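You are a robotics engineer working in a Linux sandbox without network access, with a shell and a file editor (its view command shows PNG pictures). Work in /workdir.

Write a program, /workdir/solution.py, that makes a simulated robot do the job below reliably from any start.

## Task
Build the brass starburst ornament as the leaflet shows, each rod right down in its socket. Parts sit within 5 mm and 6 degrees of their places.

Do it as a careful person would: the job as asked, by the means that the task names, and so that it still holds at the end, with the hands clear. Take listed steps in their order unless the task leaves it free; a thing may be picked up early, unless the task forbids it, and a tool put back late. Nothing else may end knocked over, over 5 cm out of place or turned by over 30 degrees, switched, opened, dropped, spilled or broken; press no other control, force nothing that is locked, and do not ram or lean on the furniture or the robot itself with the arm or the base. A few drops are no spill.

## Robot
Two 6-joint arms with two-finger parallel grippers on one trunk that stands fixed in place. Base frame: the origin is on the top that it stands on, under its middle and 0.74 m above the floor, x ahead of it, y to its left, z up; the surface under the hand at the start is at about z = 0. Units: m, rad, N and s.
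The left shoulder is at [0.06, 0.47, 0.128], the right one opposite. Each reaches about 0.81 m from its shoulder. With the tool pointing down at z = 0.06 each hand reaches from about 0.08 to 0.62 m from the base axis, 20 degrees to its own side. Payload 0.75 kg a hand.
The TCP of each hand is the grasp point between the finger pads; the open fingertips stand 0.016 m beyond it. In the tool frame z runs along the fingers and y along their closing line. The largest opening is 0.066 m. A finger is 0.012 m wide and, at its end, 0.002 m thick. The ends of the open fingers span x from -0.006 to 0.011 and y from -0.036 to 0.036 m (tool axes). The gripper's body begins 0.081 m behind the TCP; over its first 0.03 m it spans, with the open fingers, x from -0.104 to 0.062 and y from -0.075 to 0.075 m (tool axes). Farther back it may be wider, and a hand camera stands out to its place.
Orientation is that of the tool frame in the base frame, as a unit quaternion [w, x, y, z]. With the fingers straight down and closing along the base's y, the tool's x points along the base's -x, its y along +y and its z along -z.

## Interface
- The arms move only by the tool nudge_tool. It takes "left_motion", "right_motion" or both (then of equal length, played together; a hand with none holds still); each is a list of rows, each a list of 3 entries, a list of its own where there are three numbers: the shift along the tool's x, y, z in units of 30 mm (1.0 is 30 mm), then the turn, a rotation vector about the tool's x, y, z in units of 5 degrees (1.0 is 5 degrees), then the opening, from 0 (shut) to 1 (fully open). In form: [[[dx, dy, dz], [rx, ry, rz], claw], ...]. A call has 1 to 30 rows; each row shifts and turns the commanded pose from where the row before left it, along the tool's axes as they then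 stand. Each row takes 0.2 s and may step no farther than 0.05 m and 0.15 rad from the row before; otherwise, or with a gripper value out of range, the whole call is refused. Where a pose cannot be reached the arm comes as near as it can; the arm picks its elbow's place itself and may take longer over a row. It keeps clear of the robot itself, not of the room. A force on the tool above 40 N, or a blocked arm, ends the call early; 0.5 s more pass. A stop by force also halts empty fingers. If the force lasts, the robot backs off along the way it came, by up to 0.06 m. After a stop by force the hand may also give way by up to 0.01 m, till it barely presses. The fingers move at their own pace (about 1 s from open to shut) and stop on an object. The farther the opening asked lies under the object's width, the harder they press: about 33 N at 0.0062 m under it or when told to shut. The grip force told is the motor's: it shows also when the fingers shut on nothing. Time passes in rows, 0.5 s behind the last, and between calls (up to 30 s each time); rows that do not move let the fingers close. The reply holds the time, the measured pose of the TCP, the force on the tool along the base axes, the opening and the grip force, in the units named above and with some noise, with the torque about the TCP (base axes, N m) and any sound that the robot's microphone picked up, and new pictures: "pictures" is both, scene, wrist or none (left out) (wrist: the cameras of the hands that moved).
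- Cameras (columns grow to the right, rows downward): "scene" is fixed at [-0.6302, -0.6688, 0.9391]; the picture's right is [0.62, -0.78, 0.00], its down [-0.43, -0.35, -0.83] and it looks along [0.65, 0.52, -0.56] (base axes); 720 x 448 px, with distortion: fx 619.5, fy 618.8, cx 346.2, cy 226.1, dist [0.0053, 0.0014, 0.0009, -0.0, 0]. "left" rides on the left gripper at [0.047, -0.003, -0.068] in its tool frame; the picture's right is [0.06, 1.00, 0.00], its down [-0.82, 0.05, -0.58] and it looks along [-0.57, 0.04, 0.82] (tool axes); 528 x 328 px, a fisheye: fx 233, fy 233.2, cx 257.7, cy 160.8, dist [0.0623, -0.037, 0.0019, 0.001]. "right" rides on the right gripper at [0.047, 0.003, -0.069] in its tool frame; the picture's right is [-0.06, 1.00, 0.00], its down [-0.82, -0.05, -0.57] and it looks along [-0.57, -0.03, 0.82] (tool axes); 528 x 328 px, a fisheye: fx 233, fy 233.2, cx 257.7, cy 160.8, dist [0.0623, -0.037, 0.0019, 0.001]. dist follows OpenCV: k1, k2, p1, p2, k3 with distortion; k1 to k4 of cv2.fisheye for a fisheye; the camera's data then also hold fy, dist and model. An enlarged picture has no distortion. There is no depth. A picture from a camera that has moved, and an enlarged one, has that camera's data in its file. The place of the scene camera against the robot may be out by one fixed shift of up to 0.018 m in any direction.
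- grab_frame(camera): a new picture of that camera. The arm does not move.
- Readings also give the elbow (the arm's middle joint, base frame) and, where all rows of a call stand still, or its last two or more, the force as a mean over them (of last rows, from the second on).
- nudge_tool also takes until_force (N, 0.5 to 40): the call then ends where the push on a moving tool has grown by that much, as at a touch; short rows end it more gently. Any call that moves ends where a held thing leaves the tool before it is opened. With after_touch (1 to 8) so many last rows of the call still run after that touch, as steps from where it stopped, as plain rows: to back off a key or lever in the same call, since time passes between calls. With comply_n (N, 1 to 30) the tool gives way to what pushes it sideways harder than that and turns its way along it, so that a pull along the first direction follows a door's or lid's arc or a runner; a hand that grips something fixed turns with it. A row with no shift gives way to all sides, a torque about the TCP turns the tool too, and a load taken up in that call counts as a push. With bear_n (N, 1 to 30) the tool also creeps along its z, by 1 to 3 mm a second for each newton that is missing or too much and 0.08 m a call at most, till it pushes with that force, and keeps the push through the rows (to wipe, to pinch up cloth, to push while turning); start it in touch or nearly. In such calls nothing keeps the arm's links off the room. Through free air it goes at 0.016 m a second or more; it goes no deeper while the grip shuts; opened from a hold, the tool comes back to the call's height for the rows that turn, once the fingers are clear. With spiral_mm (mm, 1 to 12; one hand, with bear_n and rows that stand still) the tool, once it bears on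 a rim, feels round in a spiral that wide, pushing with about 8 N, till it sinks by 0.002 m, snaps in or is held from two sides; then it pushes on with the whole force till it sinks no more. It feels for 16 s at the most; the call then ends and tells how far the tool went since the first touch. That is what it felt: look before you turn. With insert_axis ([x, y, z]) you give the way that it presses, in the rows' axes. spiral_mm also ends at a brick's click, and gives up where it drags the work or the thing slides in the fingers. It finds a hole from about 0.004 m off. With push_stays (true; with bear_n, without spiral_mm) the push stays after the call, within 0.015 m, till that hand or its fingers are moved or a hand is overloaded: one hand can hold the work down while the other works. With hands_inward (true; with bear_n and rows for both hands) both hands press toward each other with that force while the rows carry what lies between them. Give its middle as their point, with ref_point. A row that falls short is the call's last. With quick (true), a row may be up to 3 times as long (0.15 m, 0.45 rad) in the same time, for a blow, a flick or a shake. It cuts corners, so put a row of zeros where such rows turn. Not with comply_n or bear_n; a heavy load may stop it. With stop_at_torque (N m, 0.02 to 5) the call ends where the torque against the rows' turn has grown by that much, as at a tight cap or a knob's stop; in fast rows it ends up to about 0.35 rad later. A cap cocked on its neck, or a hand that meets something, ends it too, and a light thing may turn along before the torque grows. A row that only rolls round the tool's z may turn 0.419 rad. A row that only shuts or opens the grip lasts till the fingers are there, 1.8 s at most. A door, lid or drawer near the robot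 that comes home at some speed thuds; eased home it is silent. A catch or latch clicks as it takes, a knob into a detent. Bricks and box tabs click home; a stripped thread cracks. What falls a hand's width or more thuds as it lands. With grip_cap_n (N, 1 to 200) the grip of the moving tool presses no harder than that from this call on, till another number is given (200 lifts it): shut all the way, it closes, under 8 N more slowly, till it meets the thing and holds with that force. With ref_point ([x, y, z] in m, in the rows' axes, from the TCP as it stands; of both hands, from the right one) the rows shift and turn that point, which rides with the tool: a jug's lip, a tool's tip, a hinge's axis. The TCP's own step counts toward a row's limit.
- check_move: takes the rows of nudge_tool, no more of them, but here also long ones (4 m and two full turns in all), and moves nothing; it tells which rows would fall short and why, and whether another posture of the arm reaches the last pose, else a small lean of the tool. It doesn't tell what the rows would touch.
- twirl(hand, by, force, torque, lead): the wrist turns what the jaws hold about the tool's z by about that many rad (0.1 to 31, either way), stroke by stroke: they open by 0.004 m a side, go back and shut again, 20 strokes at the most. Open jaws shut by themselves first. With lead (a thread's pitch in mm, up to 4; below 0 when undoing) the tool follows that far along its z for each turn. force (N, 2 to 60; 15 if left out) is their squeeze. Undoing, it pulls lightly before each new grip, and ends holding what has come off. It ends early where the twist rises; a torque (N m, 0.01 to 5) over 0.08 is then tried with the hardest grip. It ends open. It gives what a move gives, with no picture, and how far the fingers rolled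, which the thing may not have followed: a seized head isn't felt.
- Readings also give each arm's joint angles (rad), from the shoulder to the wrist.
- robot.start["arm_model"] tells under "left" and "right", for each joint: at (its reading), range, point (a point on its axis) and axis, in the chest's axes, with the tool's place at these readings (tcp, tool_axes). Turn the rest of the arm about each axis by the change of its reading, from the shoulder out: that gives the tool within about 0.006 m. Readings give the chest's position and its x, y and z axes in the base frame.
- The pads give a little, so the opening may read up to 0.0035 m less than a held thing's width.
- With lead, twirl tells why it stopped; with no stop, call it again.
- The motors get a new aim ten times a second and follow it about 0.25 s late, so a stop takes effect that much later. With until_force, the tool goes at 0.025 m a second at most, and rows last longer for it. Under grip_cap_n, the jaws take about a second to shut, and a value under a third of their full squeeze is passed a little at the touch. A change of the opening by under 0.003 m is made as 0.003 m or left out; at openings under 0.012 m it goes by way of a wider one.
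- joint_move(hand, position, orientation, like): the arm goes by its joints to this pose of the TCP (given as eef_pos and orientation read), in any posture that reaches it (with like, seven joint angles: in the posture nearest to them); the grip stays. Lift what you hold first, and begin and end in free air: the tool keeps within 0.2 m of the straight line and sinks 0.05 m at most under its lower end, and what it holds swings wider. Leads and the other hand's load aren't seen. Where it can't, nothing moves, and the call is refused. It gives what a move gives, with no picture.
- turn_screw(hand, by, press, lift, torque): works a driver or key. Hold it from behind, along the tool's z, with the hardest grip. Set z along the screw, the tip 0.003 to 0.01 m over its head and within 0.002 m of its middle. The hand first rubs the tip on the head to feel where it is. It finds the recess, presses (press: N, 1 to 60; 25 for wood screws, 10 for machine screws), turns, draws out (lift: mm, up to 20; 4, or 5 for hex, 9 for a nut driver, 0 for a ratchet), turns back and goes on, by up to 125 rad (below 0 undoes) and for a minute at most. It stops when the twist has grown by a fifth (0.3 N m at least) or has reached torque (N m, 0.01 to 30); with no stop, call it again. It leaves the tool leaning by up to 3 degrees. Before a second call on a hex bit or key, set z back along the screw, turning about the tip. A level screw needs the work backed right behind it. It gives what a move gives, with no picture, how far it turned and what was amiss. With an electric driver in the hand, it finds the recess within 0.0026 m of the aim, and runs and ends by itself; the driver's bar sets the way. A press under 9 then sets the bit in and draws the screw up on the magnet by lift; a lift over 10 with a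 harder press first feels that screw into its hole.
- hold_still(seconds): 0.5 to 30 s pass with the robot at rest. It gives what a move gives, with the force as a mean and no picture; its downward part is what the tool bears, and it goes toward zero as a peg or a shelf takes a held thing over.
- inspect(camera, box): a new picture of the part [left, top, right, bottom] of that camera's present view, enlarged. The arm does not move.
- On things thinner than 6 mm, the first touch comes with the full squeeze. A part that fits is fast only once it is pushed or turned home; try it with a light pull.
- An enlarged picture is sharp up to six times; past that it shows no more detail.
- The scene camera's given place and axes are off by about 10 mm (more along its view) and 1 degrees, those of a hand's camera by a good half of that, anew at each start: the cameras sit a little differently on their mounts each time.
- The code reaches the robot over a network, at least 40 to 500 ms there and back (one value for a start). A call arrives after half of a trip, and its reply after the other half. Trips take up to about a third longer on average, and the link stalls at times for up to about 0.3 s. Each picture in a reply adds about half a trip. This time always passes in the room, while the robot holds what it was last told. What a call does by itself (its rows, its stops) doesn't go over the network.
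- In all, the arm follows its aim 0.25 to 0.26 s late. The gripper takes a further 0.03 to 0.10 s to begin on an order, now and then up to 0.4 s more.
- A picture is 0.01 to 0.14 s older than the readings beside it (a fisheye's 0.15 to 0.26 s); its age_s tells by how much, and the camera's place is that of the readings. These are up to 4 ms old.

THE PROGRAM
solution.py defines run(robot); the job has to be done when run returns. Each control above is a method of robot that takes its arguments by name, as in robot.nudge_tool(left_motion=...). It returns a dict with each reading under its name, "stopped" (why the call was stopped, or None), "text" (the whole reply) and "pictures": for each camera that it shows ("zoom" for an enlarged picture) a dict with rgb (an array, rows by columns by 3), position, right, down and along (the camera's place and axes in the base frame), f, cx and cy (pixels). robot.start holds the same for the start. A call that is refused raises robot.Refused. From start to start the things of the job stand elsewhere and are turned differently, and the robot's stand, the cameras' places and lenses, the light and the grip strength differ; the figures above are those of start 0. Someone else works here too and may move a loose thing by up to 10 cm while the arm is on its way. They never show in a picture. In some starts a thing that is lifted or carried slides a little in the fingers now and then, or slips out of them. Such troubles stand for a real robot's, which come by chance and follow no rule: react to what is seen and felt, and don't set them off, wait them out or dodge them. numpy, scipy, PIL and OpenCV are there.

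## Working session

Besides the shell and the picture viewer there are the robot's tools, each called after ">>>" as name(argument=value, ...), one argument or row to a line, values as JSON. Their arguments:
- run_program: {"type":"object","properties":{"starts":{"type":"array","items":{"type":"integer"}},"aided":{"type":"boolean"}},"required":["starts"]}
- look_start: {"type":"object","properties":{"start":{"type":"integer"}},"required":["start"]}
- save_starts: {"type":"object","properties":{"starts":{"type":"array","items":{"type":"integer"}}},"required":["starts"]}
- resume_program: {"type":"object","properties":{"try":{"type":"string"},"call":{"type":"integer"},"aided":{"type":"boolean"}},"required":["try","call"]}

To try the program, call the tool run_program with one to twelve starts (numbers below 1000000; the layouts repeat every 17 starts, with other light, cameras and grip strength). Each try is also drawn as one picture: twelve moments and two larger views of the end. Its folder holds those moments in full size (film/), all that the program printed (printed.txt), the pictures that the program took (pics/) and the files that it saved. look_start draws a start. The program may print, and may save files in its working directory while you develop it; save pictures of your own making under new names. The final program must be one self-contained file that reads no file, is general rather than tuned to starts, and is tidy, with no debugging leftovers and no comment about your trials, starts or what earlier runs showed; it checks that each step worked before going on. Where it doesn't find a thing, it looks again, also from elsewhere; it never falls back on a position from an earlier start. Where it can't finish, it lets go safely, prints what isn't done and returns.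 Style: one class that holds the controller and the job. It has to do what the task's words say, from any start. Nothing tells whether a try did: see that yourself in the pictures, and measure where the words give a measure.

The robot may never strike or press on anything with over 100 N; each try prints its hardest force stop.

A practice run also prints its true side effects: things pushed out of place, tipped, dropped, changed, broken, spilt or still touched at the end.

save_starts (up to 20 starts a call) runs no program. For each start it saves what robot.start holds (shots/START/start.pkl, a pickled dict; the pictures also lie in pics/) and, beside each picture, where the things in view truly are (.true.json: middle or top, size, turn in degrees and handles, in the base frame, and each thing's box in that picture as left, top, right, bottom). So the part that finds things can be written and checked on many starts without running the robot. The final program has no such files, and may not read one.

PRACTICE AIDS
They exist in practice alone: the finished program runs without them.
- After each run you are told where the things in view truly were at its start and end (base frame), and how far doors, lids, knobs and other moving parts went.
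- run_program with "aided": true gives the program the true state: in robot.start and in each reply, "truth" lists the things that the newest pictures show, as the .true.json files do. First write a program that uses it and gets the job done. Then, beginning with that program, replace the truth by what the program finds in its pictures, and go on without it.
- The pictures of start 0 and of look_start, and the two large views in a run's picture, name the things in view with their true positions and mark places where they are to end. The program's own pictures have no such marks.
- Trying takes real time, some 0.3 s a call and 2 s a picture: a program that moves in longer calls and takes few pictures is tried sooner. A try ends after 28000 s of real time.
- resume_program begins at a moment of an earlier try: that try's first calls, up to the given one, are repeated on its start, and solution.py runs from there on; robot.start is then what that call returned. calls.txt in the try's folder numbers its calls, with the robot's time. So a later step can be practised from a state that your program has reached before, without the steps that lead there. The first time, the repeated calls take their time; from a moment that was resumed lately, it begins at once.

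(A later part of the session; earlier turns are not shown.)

```bash
cd /workdir/dev; cat plan.py ctl.py
```

```text
JOINT_LOW = np.array([-3.0, -1.7, 0.3, -2.6, 0.25, -2.95])
JOINT_HIGH = np.array([3.0, 1.18, 3.0, 2.6, 2.16, 2.95])
FULL_SPAN = 0.601
FULL_OPENING, NEAR_OPENING = 0.066, 0.032
GRIP_POINT, TIP_GRIP_POINT = np.array([0.003, 0.0, 0.004]), np.array([0.0055, 0.0, 0.01])
ROOM_LOW, ROOM_HIGH = np.array([-0.3, -0.68, 0.0]), np.array([0.68, 0.555, 1.0])
LEAFLET_SIZE = np.array([0.42, 0.325])
LEAFLET_LEAN = np.radians(54.5)

def capsule(a, b, radius):
    return np.r_[a, b, radius][None]

def rod_capsules(T, kind):
    return np.r_[capsule(apply(T, UP * 0.005), apply(T, UP * (HEAD_LENGTH - 0.005)), HEAD_R + 0.0005),
                 capsule(T[:3, 3], apply(T, UP * LENGTH[kind]), SHAFT_R)]

MAST = np.r_[capsule([0, 0, 0], [0, 0, 0.06], 0.052), capsule([0.005, 0, 0.08], [-0.18, 0, 0.59], 0.024),
             capsule([-0.16, 0, 0.66], [-0.08, 0, 0.68], 0.09)]
BODY = np.array([[x, y, -0.101, 0.022] for x in (-0.025, 0.01, 0.043) for y in (-0.056, -0.028, 0, 0.028, 0.056)]
                + [[x, y, z, 0.024] for x in (-0.055, -0.088) for y in (-0.012, 0.012) for z in (-0.104, -0.135)]
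                + [[0.047, 0, -0.072, 0.016], [0, 0, -0.135, 0.04], [0, 0, -0.17, 0.04], [0, 0, -0.205, 0.045]])
FINGER = np.array([[0.004, 0.002, 0.011, 0.007], [0.003, 0.004, 0.0, 0.01], [0.003, 0.007, -0.015, 0.014],
                   [0.003, 0.012, -0.035, 0.019], [0.003, 0.018, -0.058, 0.025]])

def hand_spheres(width):
    return np.vstack([BODY] + [(FINGER + [0, width / 2, 0, 0]) * [1, s, 1, 1] for s in (1, -1)])

def rod_spheres(T, kind):
    stations = np.r_[0.006, 0.016, np.linspace(0.026, LENGTH[kind] - SHAFT_R, 13)]
    return np.c_[apply(T, np.outer(stations, UP)), np.where(stations < HEAD_LENGTH, HEAD_R, SHAFT_R) + 0.0005]

def gaps(centres, radii, capsules):
    """Smallest gap between each sphere and the capsules."""
    A, D = capsules[:, :3], capsules[:, 3:6] - capsules[:, :3]
    square = (D * D).sum(1) + 1e-12
    along = centres @ D.T - (A * D).sum(1)
    t = np.clip(along / square, 0, 1)
    apart = (centres * centres).sum(-1)[..., None] - 2 * centres @ A.T + (A * A).sum(1) - 2 * t * along + t * t * square
    return (np.sqrt(np.maximum(apart, 0)) - capsules[:, 6]).min(-1) - radii

def grip_of(slant, point=GRIP_POINT, station=HEAD_LENGTH / 2):
    """A rod's pose in the tool when it is held so far from its head's end, slanting so far to the camera's side."""
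    R = spin(1, np.radians(slant))
    return pose(R, point - R[:, 2] * station)

def girth(grip):
    """How thick the rod is where the fingers take it."""
    return 2 * (HEAD_R if apply(inv(grip), TIP_GRIP_POINT)[2] < HEAD_LENGTH else SHAFT_R)

def opening_for(rod, grip):
    return girth(grip) + 0.008 if rod.rest == "table" else NEAR_OPENING

def hands_for(rod):
    return [hand for hand in SIDE if rod.pose[1, 3] * SIDE[hand] > -0.2]

def box_gaps(centres, radii, place, half):
    out = abs(apply(inv(place), centres)) - half
    return np.linalg.norm(np.maximum(out, 0), axis=-1) + np.minimum(out.max(-1), 0) - radii

def shifted(T, offset):
    T = T.copy()
    T[..., :3, 3] += offset
    return T

def between(A, B, step=0.01):
    w = turn_of(inv(A) @ B)
    n = int(np.ceil(max(np.linalg.norm(B[:3, 3] - A[:3, 3]) / step, np.linalg.norm(w) / (4 * step), 1)))
    return np.array([pose(A[:3, :3] @ turn(w * t), A[:3, 3] * (1 - t) + B[:3, 3] * t) for t in np.arange(1, n + 1) / n])

def top_view(view, camera, xs, ys, height):
    """The picture's log colours laid out on a level grid at this height, and where the grid is in view."""
    X = np.stack([*np.meshgrid(xs, ys, indexing="ij"), np.full((len(xs), len(ys)), height)], -1)
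    Y = apply(inv(camera), X)
    px = project(view, Y)
    return sample(view["log"], px), in_view(view, px) & (Y[..., 2] > 0.5 * np.linalg.norm(Y, axis=-1))

def streaks(view, camera, place, solids, boxes):
    """Thin yellow streaks on the table round a place, where these things hide nothing: middle and heading of each."""
    steps = np.arange(-0.14, 0.14, 0.001)
    colours, valid = top_view(view, camera, place[0] + steps, place[1] + steps, 0.005)
    yellow = cv2.GaussianBlur(colours[..., 1] - colours[..., 2], (0, 0), 1)
    ridge = cv2.morphologyEx(yellow, cv2.MORPH_TOPHAT, cv2.getStructuringElement(cv2.MORPH_ELLIPSE, (13, 13)))
    X = np.stack([*np.meshgrid(place[0] + steps, place[1] + steps, indexing="ij"), np.full(valid.shape, 0.005)], -1)
    for row, points in zip(valid, X):
        row &= ~ray_hits(points, camera[:3, 3], solids).any(1)
    for box in boxes:
        valid &= box_gaps(X, 0, *box) > -0.008
    ridge = np.float32(np.minimum(ridge, 0.3) * valid * (X[..., 0] < 0.6))
    headings, t, scores = np.radians(np.arange(0, 180, 2)), np.arange(-32, 33), []
    for heading in headings:
        line = np.zeros((65, 65), np.float32)
        np.add.at(line, tuple(np.round(32 + np.outer([np.cos(heading), np.sin(heading)], t)).astype(int)), 1 / 65)
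        scores.append(cv2.filter2D(ridge, -1, line, borderType=cv2.BORDER_CONSTANT))
    strength, direction = np.max(scores, 0), np.argmax(scores, 0)
    return [(X[i, j], headings[direction[i, j]]) for i, j in peaks(strength - 0.085, 81, 3)]

def peaks(score, spacing, count):
    top = (score >= cv2.dilate(score, np.ones((spacing, spacing), np.uint8))) & (score > 0)
    return np.argwhere(top)[np.argsort(-score[top])][:count]

ROLLS = np.array([pose(spin(2, a)) for a in np.arange(24) * np.pi / 12])
# A held rod's tip shows either beyond the fingertips or, slanting far the other way, in the gap between the fingers.
SLANTS = {"gold": (0, 6, 12, 16, -50, -57), "black": (0, 6, 12, 16, 20, -50, -57), "white": (0, 6, 12, 18, 24, -52, -58)}
LYING_SLANTS = (-54, -60, -68, -76)
RESTING_HEIGHTS = ((HEAD_R, SHAFT_R), (BLOCK_TOP + HEAD_R, BLOCK_TOP + SHAFT_R), (0.055, SHAFT_R), (HEAD_R, 0.055))
HOVER = 0.01
AWKWARD, TOO_TIGHT, HOPELESS = 25, 60, 150
SETBACKS = 20

def steep(excess):
    """A cost that is 1 where a margin is just kept, and grows quickly beyond."""
    return np.exp(np.minimum(excess / 0.005, 20))


class Starburst:
    """Drives both arms and builds the ornament. A step that does not work out raises RuntimeError."""

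    BAND = np.array([4.4, 7.5, 7.5, 2.0, 1.6, 4.2]) * 1e-3
    TRIM = np.array([12, 20, 24, 12, 12, 12]) * 1e-3

    def __init__(self, robot):
        self.robot = robot
        self.q, self.width, self.force = {}, {}, {}
        self.read(robot.start)
        self.command = {hand: forward(hand, self.q[hand]) for hand in SIDE}
        self.trim = {hand: np.zeros(6) for hand in SIDE}
        self.claw = {hand: FULL_OPENING for hand in SIDE}
        self.lens = {hand: view_of(robot.start["pictures"][hand]) for hand in SIDE}
        self.mount = {hand: inv(self.command[hand]) @ self.place_of(robot.start["pictures"][hand]) for hand in SIDE}
        # Per arm: joint offsets, base shift and camera twist; then the stand's x, y and turn.
        spread = np.r_[0.025, 0.025, 0.025, 0.04, 0.04, 0.04, [0.002] * 3, [0.007] * 3]
        self.state = np.zeros(27)
        self.covariance = np.diag(np.r_[spread, spread, 1, 1, 1] ** 2)
        self.prepared, self.stand_known, self.stand_moved, self.reviewed = False, False, False, True
        self.boxes, self.sites = {}, {hand: [] for hand in SIDE}
        self.stock, self.filled = [], set()
        self.held = {hand: None for hand in SIDE}
        self.working, self.target, self.fallen = "left", 0, None
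        self.random = np.random.default_rng(0)

    # Readings and the model of the arms

    def read(self, reply):
        for hand in SIDE:
            q = np.delete(np.asarray(reply[hand + "_joint angles"], float), 2)
            place = forward(hand, q)[:3, 3]
            J = (forward(hand, q + 1e-5 * np.eye(6))[:, :3, 3] - place).T / 1e-5
            self.q[hand] = q + J.T @ np.linalg.solve(J @ J.T + 0.05 * np.eye(3), reply[hand + "_eef_pos"] - place)
            self.width[hand] = reply[hand + "_grip_width"]
            self.force[hand] = np.array(reply[hand + "_force"])
        return reply

    @staticmethod
    def place_of(picture):
        axes = Rotation.from_matrix(np.c_[picture["right"], picture["down"], picture["along"]])
        return pose(axes.as_matrix(), picture["position"])

    def errors(self, hand, state=None):
        x = (self.state if state is None else state)[:24].reshape(2, 12)[list(SIDE).index(hand)]
        return x[:6], x[6:9], pose(turn(x[9:]))

    def tool(self, hand, q=None, state=None):
        offsets, shift, twist = self.errors(hand, state)
        return shifted(forward(hand, (self.q[hand] if q is None else q) + offsets) @ twist, shift)

    def joints(self, hand, T):
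        """Readings that put the tool at these poses, and how much reach is to spare (below 0: out of reach)."""
        offsets, shift, twist = self.errors(hand)
        q, span = backward(hand, shifted(T, -shift) @ inv(twist))
        q = q - offsets
        slack = np.minimum(q - JOINT_LOW, JOINT_HIGH - q).min(-1)
        return q, np.minimum(FULL_SPAN - span, 0.1 * slack)

    def camera(self, hand, state=None):
        return self.tool(hand, state=state) @ self.mount[hand]

    def stand(self, state=None):
        x, y, yaw = (self.state if state is None else state)[24:]
        return pose(spin(2, yaw), [x, y, BALL_Z])

    def learn(self, hand, seen, information):
        """Refines the arm's errors and the stand's place from one sight of the stand (an iterated Kalman step)."""
        def miss(state):
            T = inv(self.camera(hand, state)) @ self.stand(state)
            return np.r_[turn_of(seen[:3, :3] @ T[:3, :3].T), seen[:3, 3] - T[:3, 3]]

        noise = 4 * np.linalg.inv(information) + np.linalg.inv(doubt(0.3, 0.0007))
        x = self.state
        for _ in range(3):
            r = miss(x)
            J = np.array([(r - miss(x + 1e-6 * e)) / 1e-6 for e in np.eye(len(x))]).T
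            gain = self.covariance @ J.T @ np.linalg.inv(J @ self.covariance @ J.T + noise)
            x = self.state + gain @ (r + J @ (x - self.state))
        self.state = x
        self.covariance = self.covariance - gain @ J @ self.covariance
        self.covariance = (self.covariance + self.covariance.T) / 2

    # Moving

    def play(self, hand, poses, **options):
        """Sends the commanded poses as rows."""
        rows, ends, last = [], [], self.command[hand]
        for goal in poses:
            for T in between(last, goal, 0.033):
                step = inv(last) @ T
                rows.append([(step[:3, 3] / 0.03).tolist(), (np.degrees(turn_of(step)) / 5).tolist(),
                             self.claw[hand] / FULL_OPENING])
                ends.append(T)
                last = T
        for i in range(0, len(rows), 30):
            reply = self.read(self.robot.nudge_tool(**{hand + "_motion": rows[i:i + 30]}, **options))
            if reply["stopped"]:
                self.command[hand] = forward(hand, self.q[hand])
                raise RuntimeError(reply["stopped"])
            self.command[hand] = ends[min(i + 30, len(rows)) - 1]
            if self.has_lost(hand):
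                raise RuntimeError("the rod slipped out of the fingers")

    def has_lost(self, hand):
        return self.held[hand] is not None and self.width[hand] < 0.002

    def sag(self, hand, q):
        _, wrist, T = chain(hand, q)
        lever = np.linalg.norm((wrist + 0.08 * T[..., :3, 2] - shoulder(hand))[..., :2], axis=-1)
        return np.array([0, 0.0, -0.009, 0, -0.0015, 0]) + np.multiply.outer(lever, [0, -0.04, 0, 0, 0, 0])

    def follow(self, hand, path, rest=0, **options):
        """Runs through joint readings, leading each joint by its sag and its friction."""
        path = np.atleast_2d(path)
        steps = np.diff(np.vstack([self.q[hand], path]), axis=0)
        lead, aims = np.zeros(6), []
        for q, step in zip(path, steps):
            lead = np.clip(lead + step / 0.002, -1, 1)
            aims.append(q + self.sag(hand, q) + self.trim[hand] + lead * self.BAND)
        self.play(hand, forward(hand, np.array(aims + aims[-1:] * rest)), **options)

    def glide(self, hand, T, step=0.01, **options):
        """Moves the tool in a straight line."""
        self.follow(hand, self.joints(hand, between(self.tool(hand), T, step))[0], **options)

    def settle(self, hand, T, point, within, axis=UP, tries=8):
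        """Corrects until a point of the tool is this near its place across the axis. Gives what is left."""
        for i in range(tries + 1):
            now = self.tool(hand)
            off = apply(T, point) - apply(now, point)
            along = off @ T[:3, :3] @ axis
            across = np.sqrt(max(off @ off - along ** 2, 0))
            if i == tries or (across < within and abs(along) < 3 * within
                              and np.linalg.norm(turn_of(inv(now) @ T)) < 0.012):
                return across
            goal = self.joints(hand, T)[0]
            self.follow(hand, goal)
            self.trim[hand] = np.clip(self.trim[hand] + 0.5 * (goal - self.q[hand]), -self.TRIM, self.TRIM)

    def set_claw(self, hand, width, **options):
        self.claw[hand] = width
        self.play(hand, [self.command[hand]] * 3, **options)

    # Keeping clear

    def obstacles(self, hand, ignore=None, arms=True):
        parts = [MAST] + [capsule(shoulder(h) - 0.1 * UP, shoulder(h), 0.1) for h in SIDE]
        if arms:
            other = "left" if hand == "right" else "right"
            elbow, wrist, T = chain(other, self.q[other])
            parts += [capsule(elbow, wrist, 0.05), capsule(wrist, apply(T, -0.06 * UP), 0.06)]
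            parts += [capsule(apply(T, p), apply(T, -0.11 * UP), 0.045)
                      for p in ([0, 0.06, -0.08], [0, -0.06, -0.08], [-0.08, 0, -0.12], [0, 0, -0.02])]
        if self.stand_known:
            S = self.stand()
            parts += [capsule(S[:3, 3], apply(S, a * (MOUTH - TUBE_R)), TUBE_R + 0.001) for a in AXES]
            parts += [capsule(S[:3, 3], S[:3, 3] - 0.05 * UP, BALL_R)]
            parts += [capsule(apply(S, 0.036 * u - 0.08 * UP), apply(S, -0.036 * u - 0.08 * UP), 0.03) for u in ring(UP, 12)[:6]]
            parts += [rod_capsules(S @ seated(i), KINDS[i]) for i in self.filled]
        parts += [rod_capsules(rod.pose, rod.kind) for rod in self.stock if rod is not ignore]
        return np.vstack(parts)

    def clearance(self, hand, q, spheres, obstacles, low=False):
        """Smallest gap to the surroundings for each posture; when low, the fingers may come down to the table."""
        offsets, shift, _ = self.errors(hand)
        elbow, wrist, _ = chain(hand, q + offsets)
        T = self.tool(hand, q)
        t = np.linspace(0, 0.85, 6)[:, None]
        centres = np.concatenate([spheres[:, :3] @ np.swapaxes(T[..., :3, :3], -1, -2) + T[..., None, :3, 3],
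                                  elbow[..., None, :] * (1 - t) + wrist[..., None, :] * t + shift], -2)
        radii = np.r_[spheres[:, 3], [0.04] * 6]
        gap = np.minimum(centres - ROOM_LOW, ROOM_HIGH - centres).min(-1) - radii
        gap[..., :len(spheres)] += 0.03 * (low & (spheres[:, 2] > -0.06))
        for place, half in self.boxes.values():
            gap = np.minimum(gap, box_gaps(centres, radii, place, half))
        return np.minimum(gap, gaps(centres, radii, obstacles)).min(-1)

    def take_turn(self, hand):
        """Clears the way for this hand by parking the other."""
        if hand != self.working:
            self.travel(self.working, self.home(self.working))
            self.working = hand

    def load(self, hand):
        spheres = hand_spheres(max(self.width[hand], self.claw[hand]))
        return np.vstack([spheres, rod_spheres(*self.held[hand])]) if self.held[hand] else spheres

    def travel(self, hand, T):
        """Goes to a tool pose by the shortest way found that keeps clear of everything known."""
        start, (goal, spare) = self.q[hand], self.joints(hand, T)
        if spare < -0.004:
            raise RuntimeError("a pose is out of reach")
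        spheres, obstacles = self.load(hand), self.obstacles(hand)
        weights = np.array([0.5, 0.5, 0.4, 0.2, 0.3, 0.12])
        ends = self.clearance(hand, np.array([start, goal]), spheres, obstacles)

        def leg(a, b, step):
            n = int(np.ceil(np.linalg.norm((b - a) * weights) / step + 1e-6))
            return a + np.outer(np.arange(1, n + 1) / n, b - a)

        def route(corners, step):
            return np.vstack([leg(a, b, step) for a, b in zip(corners, corners[1:])])

        def shortfall(corners):
            path = route(corners, 0.01)
            wanted = np.minimum(*[np.minimum(end - 0.002 + 0.25 * np.linalg.norm((path - q) * weights, axis=1), 0.03)
                                  for q, end in zip((start, goal), ends)])
            return max((wanted - self.clearance(hand, path, spheres, obstacles)).max(), 0), len(path) * 0.01

        best = None
        for attempt in range(300):
            corners = [start, goal]
            if attempt:
                lifts = [shifted(P, self.random.uniform(0, 0.12) * unit(
                    UP * self.random.uniform() - P[:3, 2] * self.random.uniform() + 0.3 * self.random.normal(size=3)))
                         for P in (self.tool(hand), T)]
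                vias, room = self.joints(hand, np.array(lifts))
                vias = list(vias[room > 0])
                if attempt > 60 and attempt % 2:
                    middle = (start + goal) / 2 + self.random.normal(size=6) * 0.2 + [0, -0.15, 0, 0, 0, 0]
                    vias.insert(int(room[0] > 0), np.clip(middle, JOINT_LOW, JOINT_HIGH))
                corners = [start, *vias, goal]
            short, length = shortfall(corners)
            if best is None or 30 * short + length < best[0]:
                best = 30 * short + length, short, corners
            if best[1] == 0 and (attempt == 0 or attempt >= 25):
                break
        if best[1] > 0.02:
            raise RuntimeError("found no clear way")
        self.follow(hand, route(best[2], 0.025), rest=1)

    def home(self, hand):
        return pose(frame([-0.2, 0, -1], [-1, 0, 0]), [0.27, 0.32 * SIDE[hand], 0.31])

    # Seeing

    def glance(self, camera, blur=0.8):
        picture = self.robot.grab_frame(camera=camera)["pictures"][camera]
        return view_of(picture, blur), self.camera(camera) if camera in SIDE else self.place_of(picture)

    def zoom(self, hand, points, margin):
        """An enlarged picture that holds these points (base frame), as far as the hand's camera sees them."""
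        lens = self.lens[hand]
        px = np.clip(project(lens, apply(inv(self.camera(hand)), points)), 0, lens["size"])
        half = min(max(np.ptp(px, axis=0).max() / 2 + margin, 38), lens["size"][1] / 2)
        middle = np.clip((px.min(0) + px.max(0)) / 2, half, lens["size"] - half)
        box = [float(v) for v in np.r_[middle - half, middle + half]]
        return view_of(self.robot.inspect(camera=hand, box=box)["pictures"]["zoom"])

    def unhidden(self, hand, T, E):
        """The outline points (of a thing at T in the camera) that the hand's fingers leave in sight."""
        mount = self.mount[hand]
        return E[~behind_fingers(mount[:3, 3], apply(mount @ T, E[:, :3]), self.width[hand])]

    def calibrate_camera(self, hand):
        """Finds where the camera truly sits from how it sees the fingertips."""
        given, best = inv(self.mount[hand]), (0, None)
        for width, aside in ((0.05, 0), (0.033, 0), (0.06, -0.05), (0.04, -0.1)):
            if aside:
                self.travel(hand, shifted(self.home(hand), [0, aside * SIDE[hand], 0.01]))
            self.set_claw(hand, width)
            E = finger_outline(self.width[hand])
            view = self.zoom(hand, apply(self.tool(hand), E[:, :3]), 15)
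            guesses = [shifted(given, UP * d) for d in np.arange(-0.03, 0.031, 0.003)]
            for T in hunt(view, lambda T: E, guesses, 110, 4):
                T, _ = fit(view, lambda T: E, T, given, doubt(0.4, 0.008), (5, 4, 3, 2, 2, 1.5, 1.5))
                best = max(best, (support(view, T, E), T), key=lambda b: b[0])
            if best[0] > 0.9:
                break
        if best[0] < 0.6:
            raise RuntimeError(f"could not see the {hand} fingertips")
        self.mount[hand] = inv(best[1])
        self.note("mount", hand, best[0], self.mount[hand][:3, 3] * 1000)

    def stand_edges(self, hand, filled):
        """The stand's outline for a pose in this hand's camera, less what rods and fingers hide."""
        def outline(T):
            others = [rod_solid(seated(i), KINDS[i], 0.0008) for i in filled]
            if self.held[hand]:
                grip, kind = self.held[hand]
                others.append(rod_solid(inv(self.mount[hand] @ T) @ grip, kind, 0.0008))
            return self.unhidden(hand, T, stand_outline(inv(T)[:3, 3], filled, others))
        return outline

    def zoom_on_hub(self, hand, S, margin=6):
        points = apply(S, np.vstack([AXES * (MOUTH + 0.005), -BALL_R * UP]))
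        return self.zoom(hand, points, margin)

    def match_stand(self, hand, view, guesses, reach, information):
        """The best fit of the stand near these guesses (base frame): its support, pose in the camera, information."""
        outline = self.stand_edges(hand, self.filled)

        def crown(T):
            E = outline(T)
            return E[(E[:, 10] >= 0) & (np.linalg.norm(E[:, :3], axis=1) > 0.036)]

        guesses = [inv(self.camera(hand)) @ S for S in guesses]
        results = []
        for T in hunt(view, crown, guesses, reach, 3) if reach else guesses:
            start = T
            if reach:
                T, _ = fit(view, crown, T, start, information, (4, 3))
            T, H = fit(view, outline, T, start, information, (5, 4, 3, 2.5, 2, 1.5, 1.5, 1.5))
            results.append((support(view, T, outline(T), 70), T, H))
            if results[-1][0] > 0.68:
                break
        return max(results, key=lambda r: r[0])

    def see_stand(self, hand, margin=6, reach=110):
        """Measures the stand from where the hand is; None where it is not about where it was."""
        S = self.stand()
        view = self.zoom_on_hub(hand, S, margin)
        score, T, H = self.match_stand(hand, view, [S], 0, doubt(1, 0.003) if reach else doubt(0.6, 0.002))
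        if score < 0.62 and reach:
            eye = self.camera(hand)[:3, 3]
            guesses = [shifted(S @ pose(spin(2, a)), k * (S[:3, 3] - eye)) for k in (-0.05, 0, 0.05) for a in (-0.07, 0, 0.07)]
            score, T, H = max((score, T, H), self.match_stand(hand, view, guesses, reach, doubt(3, 0.012)), key=lambda r: r[0])
        seen = self.camera(hand) @ T
        self.note("stand", hand, score, (seen[:3, 3] - S[:3, 3]) * 1000, np.degrees(turn_of(seen @ inv(S))), view=view, items=[(T, self.stand_edges(hand, self.filled)(T))])
        if score < (0.5 if reach else 0.42):
            return None
        self.learn(hand, T, H)
        return self.camera(hand) @ T

    def lookouts(self, hand, target, distance, tilts, aside=0.0):
        """Reachable, clear tool poses that point at the target (or aside of it) from this far, handiest first."""
        poses = []
        for tilt in np.radians(tilts):
            for azimuth in np.arange(12 if tilt else 1) * np.pi / 6:
                d = spin(2, azimuth) @ spin(1, tilt) @ UP
                poses += [pose(frame(-d, [-1, 0.01, 0]) @ spin(2, roll), target + d * distance)
                          for roll in np.arange(8) * np.pi / 4]
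        poses = np.array(poses) @ pose(p=[aside, 0, 0])
        q, spare = self.joints(hand, poses)
        gap = self.clearance(hand, q, self.load(hand), self.obstacles(hand))
        good = (spare > 0.004) & (gap > 0.025)
        cost = np.linalg.norm((q - self.q[hand]) * [1, 1, 1, 0.5, 0.5, 0.3], axis=1) - 10 * np.minimum(gap, 0.06)
        return poses[good][np.argsort(cost[good])]

    def look_anew(self, hand, poses, eyes):
        """Goes to the handiest of these poses that is far from the viewpoints had so far, and adds its own."""
        if not len(poses):
            raise RuntimeError("found no place to look from")
        places = (poses @ self.mount[hand])[:, :3, 3]
        novelty = np.min([np.linalg.norm(places - eye, axis=1) for eye in eyes], 0) if eyes else np.ones(1)
        self.travel(hand, poses[np.argmax(novelty > 0.8 * novelty.max())])
        eyes.append(self.camera(hand)[:3, 3])

    def stand_candidates(self):
        """Places where the three cameras see a brass-coloured lump at the hub's height."""
        xs, ys = np.arange(-0.05, 0.6, 0.004), np.arange(-0.4, 0.4, 0.004)
        total = 0
        for camera in ("scene", *SIDE):
            colours, valid = top_view(*self.glance(camera), xs, ys, BALL_Z + 0.015)
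            yellow = colours[..., 1] - colours[..., 2]
            yellow = np.where(valid, np.clip(yellow - np.median(yellow[valid]) - 0.12, 0, 0.4), 0).astype(np.float32)
            total = total + cv2.GaussianBlur(yellow, (0, 0), 5) - cv2.GaussianBlur(yellow, (0, 0), 14)
        return [np.array([xs[i], ys[j], BALL_Z]) for i, j in peaks(np.float32(total), 21, 3)]

    def find_stand(self, hand):
        """Searches the table for the stand and measures it afresh."""
        self.stand_known = False
        turns = self.state[26] + np.radians(np.arange(-27, 28, 6))
        for tilts in ((0, 15, 30), (30,)):
            for place in self.stand_candidates():
                self.note("candidate", place)
                for T in self.lookouts(hand, place, 0.25 if self.filled else 0.2, tilts)[:1]:
                    self.travel(hand, T)
                    view = self.zoom_on_hub(hand, pose(p=place), 30)
                    eye = self.camera(hand)[:3, 3]
                    guesses = [pose(spin(2, a), place + k * (place - eye)) for k in (-0.04, 0.04) for a in turns]
                    score, T, H = self.match_stand(hand, view, guesses, 170, doubt(4, 0.015))
                    self.note("first", score, view=view, items=[(T, self.stand_edges(hand, self.filled)(T))])
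                    if score > 0.55:
                        S = self.camera(hand) @ T
                        self.state[24:] = S[0, 3], S[1, 3], np.arctan2(S[1, 0], S[0, 0])
                        self.covariance[24:], self.covariance[:, 24:] = 0, 0
                        self.covariance[24:, 24:] = np.diag([0.05, 0.05, 0.3]) ** 2
                        self.learn(hand, T, H)
                        self.stand_known, self.stand_moved = True, False
                        return
        raise RuntimeError("could not find the stand")

    def calibrate_arm(self, hand):
        """Looks at the stand from several unlike postures, so that the arm's errors show."""
        visited, sights = [], 0
        for tilts in ((15, 30), (40,), (40,), (25, 40)):
            poses = self.lookouts(hand, self.stand()[:3, 3], 0.18, tilts)
            poses = poses[poses[:, 0, 3] - HAND * poses[:, 0, 2] < self.state[24] + 0.12]
            if len(poses):
                q = self.joints(hand, poses)[0]
                novelty = [np.linalg.norm((q - v) * [2, 2, 1, 1, 1, 0.4], axis=1) for v in visited]
                self.travel(hand, poses[np.argmax(np.min(novelty, 0)) if visited else 0])
                sights += self.see_stand(hand, 10 if sights else 25) is not None
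                visited.append(self.q[hand])
        if sights < 2:
            raise RuntimeError(f"the {hand} camera did not see the stand")
```

```bash
cd /workdir/dev; sed -n 1,330p job.py
```

```text
    def open_view(self, hand, blur):
        """A whole picture of the hand's camera with the edges of the open fingers and of the lens's rim taken out."""
        view, camera = self.glance(hand, blur)
        tips = project(view, apply(inv(self.mount[hand]), [finger_corners(s, self.width[hand])[1] for s in (1, -1)]))
        x, y = np.meshgrid(*map(np.arange, view["size"]))
        below = y - tips[:, 1].min() + 8
        free = (below < 0) | (abs(x - tips[:, 0].mean()) < 0.35 * np.ptp(tips[:, 0]) + 0.2 * below)
        free &= np.hypot(x - view["cx"], y - view["cy"]) < 0.93 * view["cx"]
        view["gx"][~free] = view["gy"][~free] = 0
        return view, camera

    def find_leaflet(self, hand):
        """Looks for the leaflet ahead of this hand, so that the arms can keep clear of it."""
        self.claw[hand], views = FULL_OPENING, []
        for pitch, heading, x, y in ((0.35, 0.15, 0.29, 0.28), (0.75, 0.35, 0.3, 0.24)):
            R = spin(2, heading * SIDE[hand]) @ spin(1, np.pi - pitch)
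            self.travel(hand, pose(R, [x, y * SIDE[hand], 0.345]))
            views.append(self.open_view(hand, 2.0))
        xs, ys = np.arange(0.25, 0.65, 0.005), SIDE[hand] * np.arange(0.1, 0.6, 0.005)
        best = 0, None
        for yaw in np.radians(np.arange(-126, -53, 2)):
            T = pose(spin(2, yaw) @ spin(0, LEAFLET_LEAN))
            score = sum(sweep(view, camera, moved_edges(T, leaflet_outline()), xs, ys) for view, camera in views)
            i, j = np.unravel_index(score.argmax(), score.shape)
            best = max(best, (score[i, j], shifted(T, [xs[i], ys[j], 0])), key=lambda b: b[0])
        [self.note("leaflet", hand, best[0], apply(best[1], [0, LEAFLET_SIZE[1] / 2, 0]), np.degrees(np.arctan2(best[1][1, 0], best[1][0, 0])), view=view, items=[(inv(camera) @ best[1], leaflet_outline())]) for view, camera in views]
        if best[0] > 0.2:
            self.boxes["leaflet"] = best[1] @ pose(p=[0, LEAFLET_SIZE[1] / 2, -0.1]), np.r_[LEAFLET_SIZE / 2, 0.1] + 0.01

    # Finding rods

    def rod_edges(self, hand, kind, shown, others=()):
        """A rod's outline for a pose in this hand's camera, less what the fingers and other solids hide."""
        base = inv(self.camera(hand))

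        def outline(T):
            solids = [moved_solids(inv(T) @ base, np.vstack(others))] if len(others) else []
            return self.unhidden(hand, T, rod_outline(inv(T)[:3, 3], kind, shown, solids))
        return outline

    @staticmethod
    def fit_rod(view, outline, guess, information, reach=0):
        """Fits a rod near a guess (pose in the camera): the fit's support and the pose."""
        starts = [guess]
        if reach:
            leans = np.radians([-2.8, -1.4, 0, 1.4, 2.8])
            starts += hunt(view, outline, [shifted(guess, k * guess[:3, 3]) @ pose(turn([a, b, 0]))
                                           for k in (-0.05, 0, 0.05) for a in leans for b in leans], reach, 6)
        fits = [fit(view, outline, T, T, information, (4, 3, 2.5, 2, 1.5, 1.5))[0] for T in starts]
        return max(((support(view, T, outline(T), 40), T) for T in fits), key=lambda f: f[0])

    @staticmethod
    def head_kind(view, T, shown):
        """Tells a rod's kind from its head's colours against the block round its foot (T: its pose in the camera)."""
        centre = apply(T, UP * 0.005)
        disc = np.vstack([ring(centre, 24) * r for r in np.linspace(0.3, 1, 5) * 0.0058])
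        head, block = [sample(view["log"], project(view, X)[None])[0]
                       for X in (centre + disc, apply(T, UP * shown + ring(UP, 48) * 0.015))]
        yellow = np.median(head[:, 1] - head[:, 2]) - (np.median(block[:, 1]) - np.median(block[:, 2]))
        dark = np.percentile(head[:, 1], 15) - np.median(block[:, 1])
        return "gold" if yellow > 0.1 else "black" if dark < -0.3 else "white"

    def spot_standing(self, hand, middle):
        """The rods that the hand's camera sees standing round a place."""
        view = self.zoom(hand, middle + CORNERS * [0.08, 0.13, 0.04], 8)
        camera, offsets, found = self.camera(hand), np.arange(-0.17, 0.17, 0.0015), []
        for kind, length in LENGTH.items():
            T, shown = standing(kind, *middle[:2]), length + ROD_FOOT - BLOCK_TOP
            outline = self.rod_edges(hand, kind, shown)
            E = moved_edges(T, rod_outline(apply(inv(T), camera[:3, 3]), kind, shown)[::4])
            for i, j in peaks(sweep(view, camera, E, offsets, offsets) - 0.1, 15, 14):
                guess = inv(camera) @ shifted(T, [offsets[i], offsets[j], 0])
                share, seen = self.fit_rod(view, outline, guess, doubt(0.8, 0.002))
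                if share > 0.66 and self.head_kind(view, seen, shown) == kind:
                    place = standing(kind, *apply(camera @ seen, UP * 0.01)[:2])
                    found.append(Rod(kind=kind, pose=place, shown=shown, rest=hand, share=share))
        self.note("spot", hand, " ".join(f"{r.kind[0]}{r.share:.2f}@{r.pose[0, 3]:.3f},{r.pose[1, 3]:.3f}" for r in found), view=view, items=[(inv(camera) @ r.pose, self.rod_edges(hand, r.kind, r.shown)(inv(camera) @ r.pose)) for r in found])
        return found

    def survey(self, hand, looks):
        """Lists the rods in the block on this hand's side, from one steep look and some slanting ones."""
        self.take_turn(hand)
        self.claw[hand] = FULL_OPENING
        self.travel(hand, self.home(hand))
        middle, found, eyes = np.array([0.29, 0.33 * SIDE[hand], 0.085]), [], [self.camera(hand)[:3, 3]]
        for look in range(looks):
            if look:
                poses = self.lookouts(hand, middle, 0.22, (20, 35))
                self.look_anew(hand, poses[abs(poses[:, 1, 1]) > 0.6], eyes)
            found += self.spot_standing(hand, middle)
            rods = []
            for rod in sorted(found, key=lambda rod: -rod.share):
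                sights = sum(np.linalg.norm((rod.pose - other.pose)[:3, 3]) < 0.01 for other in found)
                new = all(np.linalg.norm((rod.pose - other.pose)[:2, 3]) > 0.03 for other in rods)
                if new and (rod.share > 0.8 or sights > 1 or not look):
                    rods.append(rod)
            self.stock = [rod for rod in self.stock if rod.rest != hand] + rods
            if len(rods) > 2:
                middle[:2] = np.mean([rod.pose[:2, 3] for rod in rods], 0)
        self.sites[hand] += [rod.pose[:2, 3] for rod in rods]
        if self.sites[hand]:
            centre, size, angle = cv2.minAreaRect(np.float32(self.sites[hand]) * 1000)
            self.boxes[hand] = (pose(spin(2, np.radians(angle)), np.r_[centre, 0] / 1000),
                                np.r_[np.array(size) / 2000 + 0.025, BLOCK_TOP])
        self.note("stock", hand, [rod.kind for rod in rods])

    def known_solids(self):
        S = self.stand()
        hub = cylinder(S[:3, 3] - 0.055 * UP, UP, 0.105, 0.045)
        return [hub, moved_solids(S, STAND_SOLID[-1:])] + [rod_solid(rod.pose, rod.kind, 0.004) for rod in self.stock] + [
            rod_solid(S @ seated(i), KINDS[i], 0.006) for i in self.filled]

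    def scan_table(self, place, distance, tilts, eyes):
        """Looks down at a place with a hand that can get there. Gives that hand, its picture and the streaks in it."""
        for hand in sorted(SIDE, key=lambda h: -place[1] * SIDE[h] - 0.1 * (h == self.working)):
            self.claw[hand] = FULL_OPENING
            poses = self.lookouts(hand, place, distance, tilts, 0.17 * distance)
            if len(poses) and place[1] * SIDE[hand] > -0.15:
                self.take_turn(hand)
                self.look_anew(hand, poses, eyes)
                view = self.zoom(hand, place + CORNERS * [0.12, 0.12, 0], 0)
                leaflet = [box for name, box in self.boxes.items() if name == "leaflet"]
                self.note("scan", hand, place, streaks(view, self.camera(hand), place, np.vstack(self.known_solids()), leaflet), view=view)
                return hand, view, streaks(view, self.camera(hand), place, np.vstack(self.known_solids()), leaflet)
        return None, None, []

    def fit_lying(self, hand, view, kind, middle, heading):
        """The best fit of a rod whose shaft makes this streak, flat or propped up: its support and its pose."""
        camera, length = self.camera(hand), LENGTH[kind]
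        eye, guesses = camera[:3, 3], []
        for sense in (1, -1):
            along = sense * spin(2, heading)[:, 0]
            for station in np.arange(0.03, length - 0.01, 0.004):
                for heights in RESTING_HEIGHTS:
                    head, tip = [eye + (middle + along * s - eye) * (eye[2] - z) / eye[2]
                                 for s, z in zip((-station, length - station), heights)]
                    guesses.append(inv(camera) @ pose(frame(tip - head), head))
        outline = self.rod_edges(hand, kind, length, self.known_solids())

        def worth(T):
            E = outline(T)
            head = E[:, 2] <= HEAD_LENGTH
            return 0.6 * support(view, T, E[head], 60) + 0.4 * support(view, T, E[~head], 60)

        starts = hunt(view, outline, guesses, 0.004 * view["f"] / guesses[0][2, 3], 10)
        T = max((self.fit_rod(view, outline, T, doubt(3, 0.005))[1] for T in starts), key=worth)
        self.note("lying", hand, worth(T), apply(camera @ T, np.outer([0.011, length], UP)).ravel() * 1000, view=view, items=[(T, outline(T))])
        return worth(T), camera @ T

    def examine(self, kind, place):
        """Looks at a streak from close by and from several sides. Takes it into the stock if it is a rod."""
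        eyes, fits = [], []
        for tilts in ((0, 15, 30), (0, 15, 30), (15, 30, 45), (15, 30, 45)):
            hand, view, found = self.scan_table(place, 0.21, tilts, eyes)
            found = [streak for streak in found if np.linalg.norm(streak[0] - place) < 0.08]
            if not found and len(eyes) > len(fits) + 1:
                break
            for middle, heading in found[:1]:
                fits.append(self.fit_lying(hand, view, kind, middle, heading))
                place = apply(fits[-1][1], UP * LENGTH[kind] * 0.4) * [1, 1, 0] if fits[-1][0] > 0.55 else middle
            if fits and fits[-1][0] > 0.75:
                break
        score, T = max(fits, key=lambda f: f[0], default=(0, None))
        if score > 0.6:
            ends = apply(T, np.outer([0, LENGTH[kind]], UP))
            if ends[:, 2].max() < 0.02:
                T = lying(kind, ends.mean(0), np.arctan2(T[1, 2], T[0, 2]))
            self.stock.append(Rod(kind=kind, pose=pose(frame(T[:3, 2], -UP), T[:3, 3]), shown=LENGTH[kind], rest="table", share=1))

    def search_table(self, kind, centre, radius, tilts):
        """Looks for a fallen rod, outward from a place."""
        places = [np.array([x, y, 0]) for x in np.arange(0, 0.6, 0.13) for y in np.arange(-0.52, 0.5, 0.13)]
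        places = sorted(places + [centre * [1, 1, 0]], key=lambda place: np.linalg.norm((place - centre)[:2]))
        examined = []
        for place in (place for place in places if np.linalg.norm((place - centre)[:2]) < radius):
            for middle, _ in self.scan_table(place, 0.26, tilts, [])[2]:
                if all(np.linalg.norm(middle - other) > 0.04 for other in examined):
                    examined.append(middle)
                    self.examine(kind, middle)
                if not self.lacking(kind):
                    return

    def see_socket(self, hand, view, S, socket, least=0.6):
        """How far the rod in a socket stands proud, by this picture; None where it shows no rod there."""
        kind, axis, stand = KINDS[socket], AXES[socket], inv(self.camera(hand)) @ S
        others = [moved_solids(stand, rod_solid(seated(i), KINDS[i], 0.002)) for i in self.filled - {socket}]
        whole = self.rod_edges(hand, kind, LENGTH[kind] + SEAT - MOUTH)

        def outline(T):
            E = whole(T)
            return E[~ray_hits(3 * apply(T, E[:, :3]), np.zeros(3), np.vstack(others)).any(1)] if others else E

        def worth(T):
            E = outline(T)
            return min(support(view, T, E[E[:, 2] <= HEAD_LENGTH], 50), support(view, T, E, 70))

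        pivot = pose(p=axis * (SEAT + MOUTH) / 2)
        guesses = [stand @ pivot @ pose(turn(lean)) @ inv(pivot) @ shifted(seated(socket), axis * lift)
                   for lean in np.r_[[[0, 0, 0]], 0.035 * ring(axis, 8)] for lift in (0, 0.007, 0.014, 0.02)]
        starts = hunt(view, outline, guesses, 0.003 * view["f"] / guesses[0][2, 3], 4)
        T = max((self.fit_rod(view, outline, T, doubt(1.2, 0.003))[1] for T in starts), key=worth)
        seen = inv(stand) @ T
        lift = np.linalg.norm(seen[:3, 3]) - SEAT - LENGTH[kind]
        askew = np.linalg.norm(np.cross([unit(seen[:3, 3]), seen[:3, 2]], axis), axis=1).max()
        socket == self.target and self.note("socket", socket, worth(T), np.degrees(askew), lift * 1000, view=view, items=[(T, outline(T))])
        return lift if worth(T) > least and askew < 0.08 and abs(lift - 0.009) < 0.016 else None

    def review(self):
        """Looks at the ornament from several sides to learn which sockets hold a rod, and which of these stand proud."""
        hand, lifts, eyes = self.working, [[] for _ in KINDS], []
        self.claw[hand] = FULL_OPENING
        for look in range(5):
            if look >= 2 and all(len(seen) >= 2 for i, seen in enumerate(lifts) if seen or i in self.filled):
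                break
            self.look_anew(hand, self.lookouts(hand, self.stand()[:3, 3] + 0.07 * UP, 0.2, (15, 30, 45), 0.04), eyes)
            S = self.see_stand(hand)
            if S is not None:
                view = self.zoom(hand, [apply(S @ seated(i), -0.025 * UP) for i in range(len(KINDS))] + [S[:3, 3]], 6)
                for socket, seen in enumerate(lifts):
                    seen += [lift for lift in [self.see_socket(hand, view, S, socket)] if lift is not None]
        if self.filled and not any(lifts):
            self.stand_moved = True
            raise RuntimeError("the ornament is not where it was")
        present = {i for i, seen in enumerate(lifts) if len(seen) + (i in self.filled) >= 2}
        self.filled = {i for i in present if min(lifts[i]) < 0.005}
        self.stock = [rod for rod in self.stock if rod.rest != "socket"]
        for i in present - self.filled:
            T = self.stand() @ seated(i) @ pose(p=-np.median(lifts[i]) * UP)
            self.stock.append(Rod(kind=KINDS[i], pose=T, shown=LENGTH[KINDS[i]] + SEAT - MOUTH, rest="socket", share=1))
        self.reviewed = True
        self.note("REVIEW", sorted(self.filled), sorted(present - self.filled), [np.round(np.array(s) * 1000).tolist() for s in lifts])

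    def empty(self, kind):
        return [i for i, other in enumerate(KINDS) if other == kind and i not in self.filled]

    def lacking(self, kind):
        return sum(rod.kind == kind for rod in self.stock) < len(self.empty(kind))

    def restock(self, kind):
        """Looks for rods that are not accounted for: in the ornament, in the blocks and on the table."""
        if not self.reviewed:
            self.review()
        if self.lacking(kind) and self.fallen is not None:
            self.search_table(kind, self.fallen, 0.3, (0, 15, 30))
        for hand in sorted(SIDE, key=lambda h: h != self.working):
            if self.lacking(kind):
                self.survey(hand, 3)
        if self.lacking(kind):
            self.search_table(kind, self.stand()[:3, 3], 1, self.random.choice([15, 25, 35, 45], 2))
        if self.lacking(kind):
            raise RuntimeError(f"a {kind}-tipped rod is nowhere to be seen")

    def note(self, *words, view=None, items=()): pass

    # Choosing a way

    def grasp(self, hand, rod, grip, like=None):
        """The best way to take a rod with this grip, with the wrist about like this: its cost, and the tool's pose."""
        flat, opening = rod.rest == "table", opening_for(rod, grip)
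        grasps, cost = rod.pose @ ROLLS @ inv(grip), np.zeros(len(ROLLS))
        if flat:
            # The fingertips stop at the surface under the rod, and have to reach past its axis.
            station = apply(inv(grip), TIP_GRIP_POINT)[2]
            floor = apply(rod.pose, UP * station)[2] - np.interp(station, (HEAD_LENGTH, rod.shown), (HEAD_R, SHAFT_R))
            tips = np.vstack([finger_corners(side, opening)[1:4] for side in (1, -1)])
            lowest = (grasps[:, 2, :3] @ tips.T).min(1) + grasps[:, 2, 3]
            back = np.maximum(floor - 0.0003 - lowest, 0) / np.maximum(-grasps[:, 2, 2], 0.01)
            grasps = shifted(grasps, -back[:, None] * grasps[:, :3, 2])
            cost = 3 * steep(8 * (back - 0.0036)) + 1000 * back
        lifted = shifted(grasps, 0.05 * (UP if flat else -rod.pose[:3, 2]))
        q, spare = self.joints(hand, np.array([grasps, grasps @ pose(p=-0.045 * UP), lifted]))
        gap = self.clearance(hand, q, hand_spheres(opening), self.obstacles(hand, rod, False), flat).min(0)
        cost += steep(0.01 - spare.min(0)) + 1000 * (spare.min(0) < 0) + steep(0.014 - gap)
        if like is not None:
            cost += 0.2 * np.linalg.norm((q[0] - like) * [0, 0, 0, 1, 1, 0.5], axis=1)
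        best = np.argmin(cost)
        self.last = spare.min(0)[best], gap[best], best * 15, back[best] if flat else 0
        return cost[best], grasps[best]

    def approach(self, hand, socket, grip, filled, rod=None):
        """The best way to bring a rod to a socket with this grip: its cost, and the tool's pose over the socket."""
        S = self.stand()
        obstacles = np.vstack([self.obstacles(hand, rod, False)]
                              + [rod_capsules(S @ seated(i), KINDS[i]) for i in filled - self.filled])
        solids = np.vstack([STAND_SOLID[-1:]] + [rod_solid(seated(i), KINDS[i], 0.002) for i in filled])
        mouth = np.outer(MOUTH + np.linspace(-0.005, 0.015, 5), AXES[socket])
        down = S @ seated(socket) @ ROLLS @ inv(grip)
        hover = shifted(down, S[:3, :3] @ AXES[socket] * (MOUTH + HOVER - SEAT))
        q, spare = self.joints(hand, np.array([down, hover]))
        gap = self.clearance(hand, q, hand_spheres(NEAR_OPENING), obstacles).min(0)
        eyes = apply(inv(S), (hover @ self.mount[hand])[:, :3, 3])
        hidden = np.array([ray_hits(mouth, eye, solids).any(1).mean() for eye in eyes])
        cost = steep(0.016 - spare.min(0)) + steep(0.016 - gap) + 2 * hidden + 0.05 * (q[1][:, [3, 5]] ** 2).sum(1)
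        best = np.argmin(cost)
        self.last = spare.min(0)[best], gap[best], q[1][best]
        return cost[best], hover[best]

    def way(self, rod, socket, filled):
        """The best hand and grip to bring a rod to a socket: the cost, the hand, the grip and the pose over the socket."""
        flat, ways = rod.rest == "table", []
        for hand in hands_for(rod):
            for slant in LYING_SLANTS if flat else SLANTS[rod.kind]:
                grip = grip_of(slant, TIP_GRIP_POINT if flat else GRIP_POINT)
                cost, hover = self.approach(hand, socket, grip, filled, rod)
                cost += self.grasp(hand, rod, grip)[0] + min((slant / 18) ** 2, 2.5 + abs(slant) / 30)
                ways.append((cost, hand, grip, hover))
        return min(ways, key=lambda way: way[0])

    def choose(self, kind):
        """Pairs a ring's rods with its empty sockets. Gives the pair to do next: stray rods and hard sockets first."""
        sockets = self.empty(kind)
        rods = sorted((rod for rod in self.stock if rod.kind == kind), key=lambda rod: -rod.share)[:len(sockets)]
        ways = [[self.way(rod, i, self.filled | set(sockets) - {i}) for i in sockets] for rod in rods]
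        costs = np.array([[way[0] for way in row] for row in ways])
        i, j = max(zip(*linear_sum_assignment(costs)),
                   key=lambda p: (rods[p[0]].rest not in SIDE, ways[p[0]][p[1]][1] == self.working, costs[p]))
        return rods[i], sockets[j]

    # Taking a rod

    def pick(self, hand, rod, grip, like=None):
        """Takes a rod, looking twice on the way down, and lifts it."""
        flat, opening = rod.rest == "table", opening_for(rod, grip)
        cost, grasp = self.grasp(hand, rod, grip, like)
        self.note("PICK", hand, rod.kind, rod.rest, rod.pose[:3, 3], np.degrees(slant_of(grip)), girth(grip), cost, *self.last)
        self.take_turn(hand)
        if cost < HOPELESS:
            self.claw[hand] = opening
            self.travel(hand, grasp @ pose(p=-0.045 * UP))
        self.stock = [other for other in self.stock if other is not rod]
```

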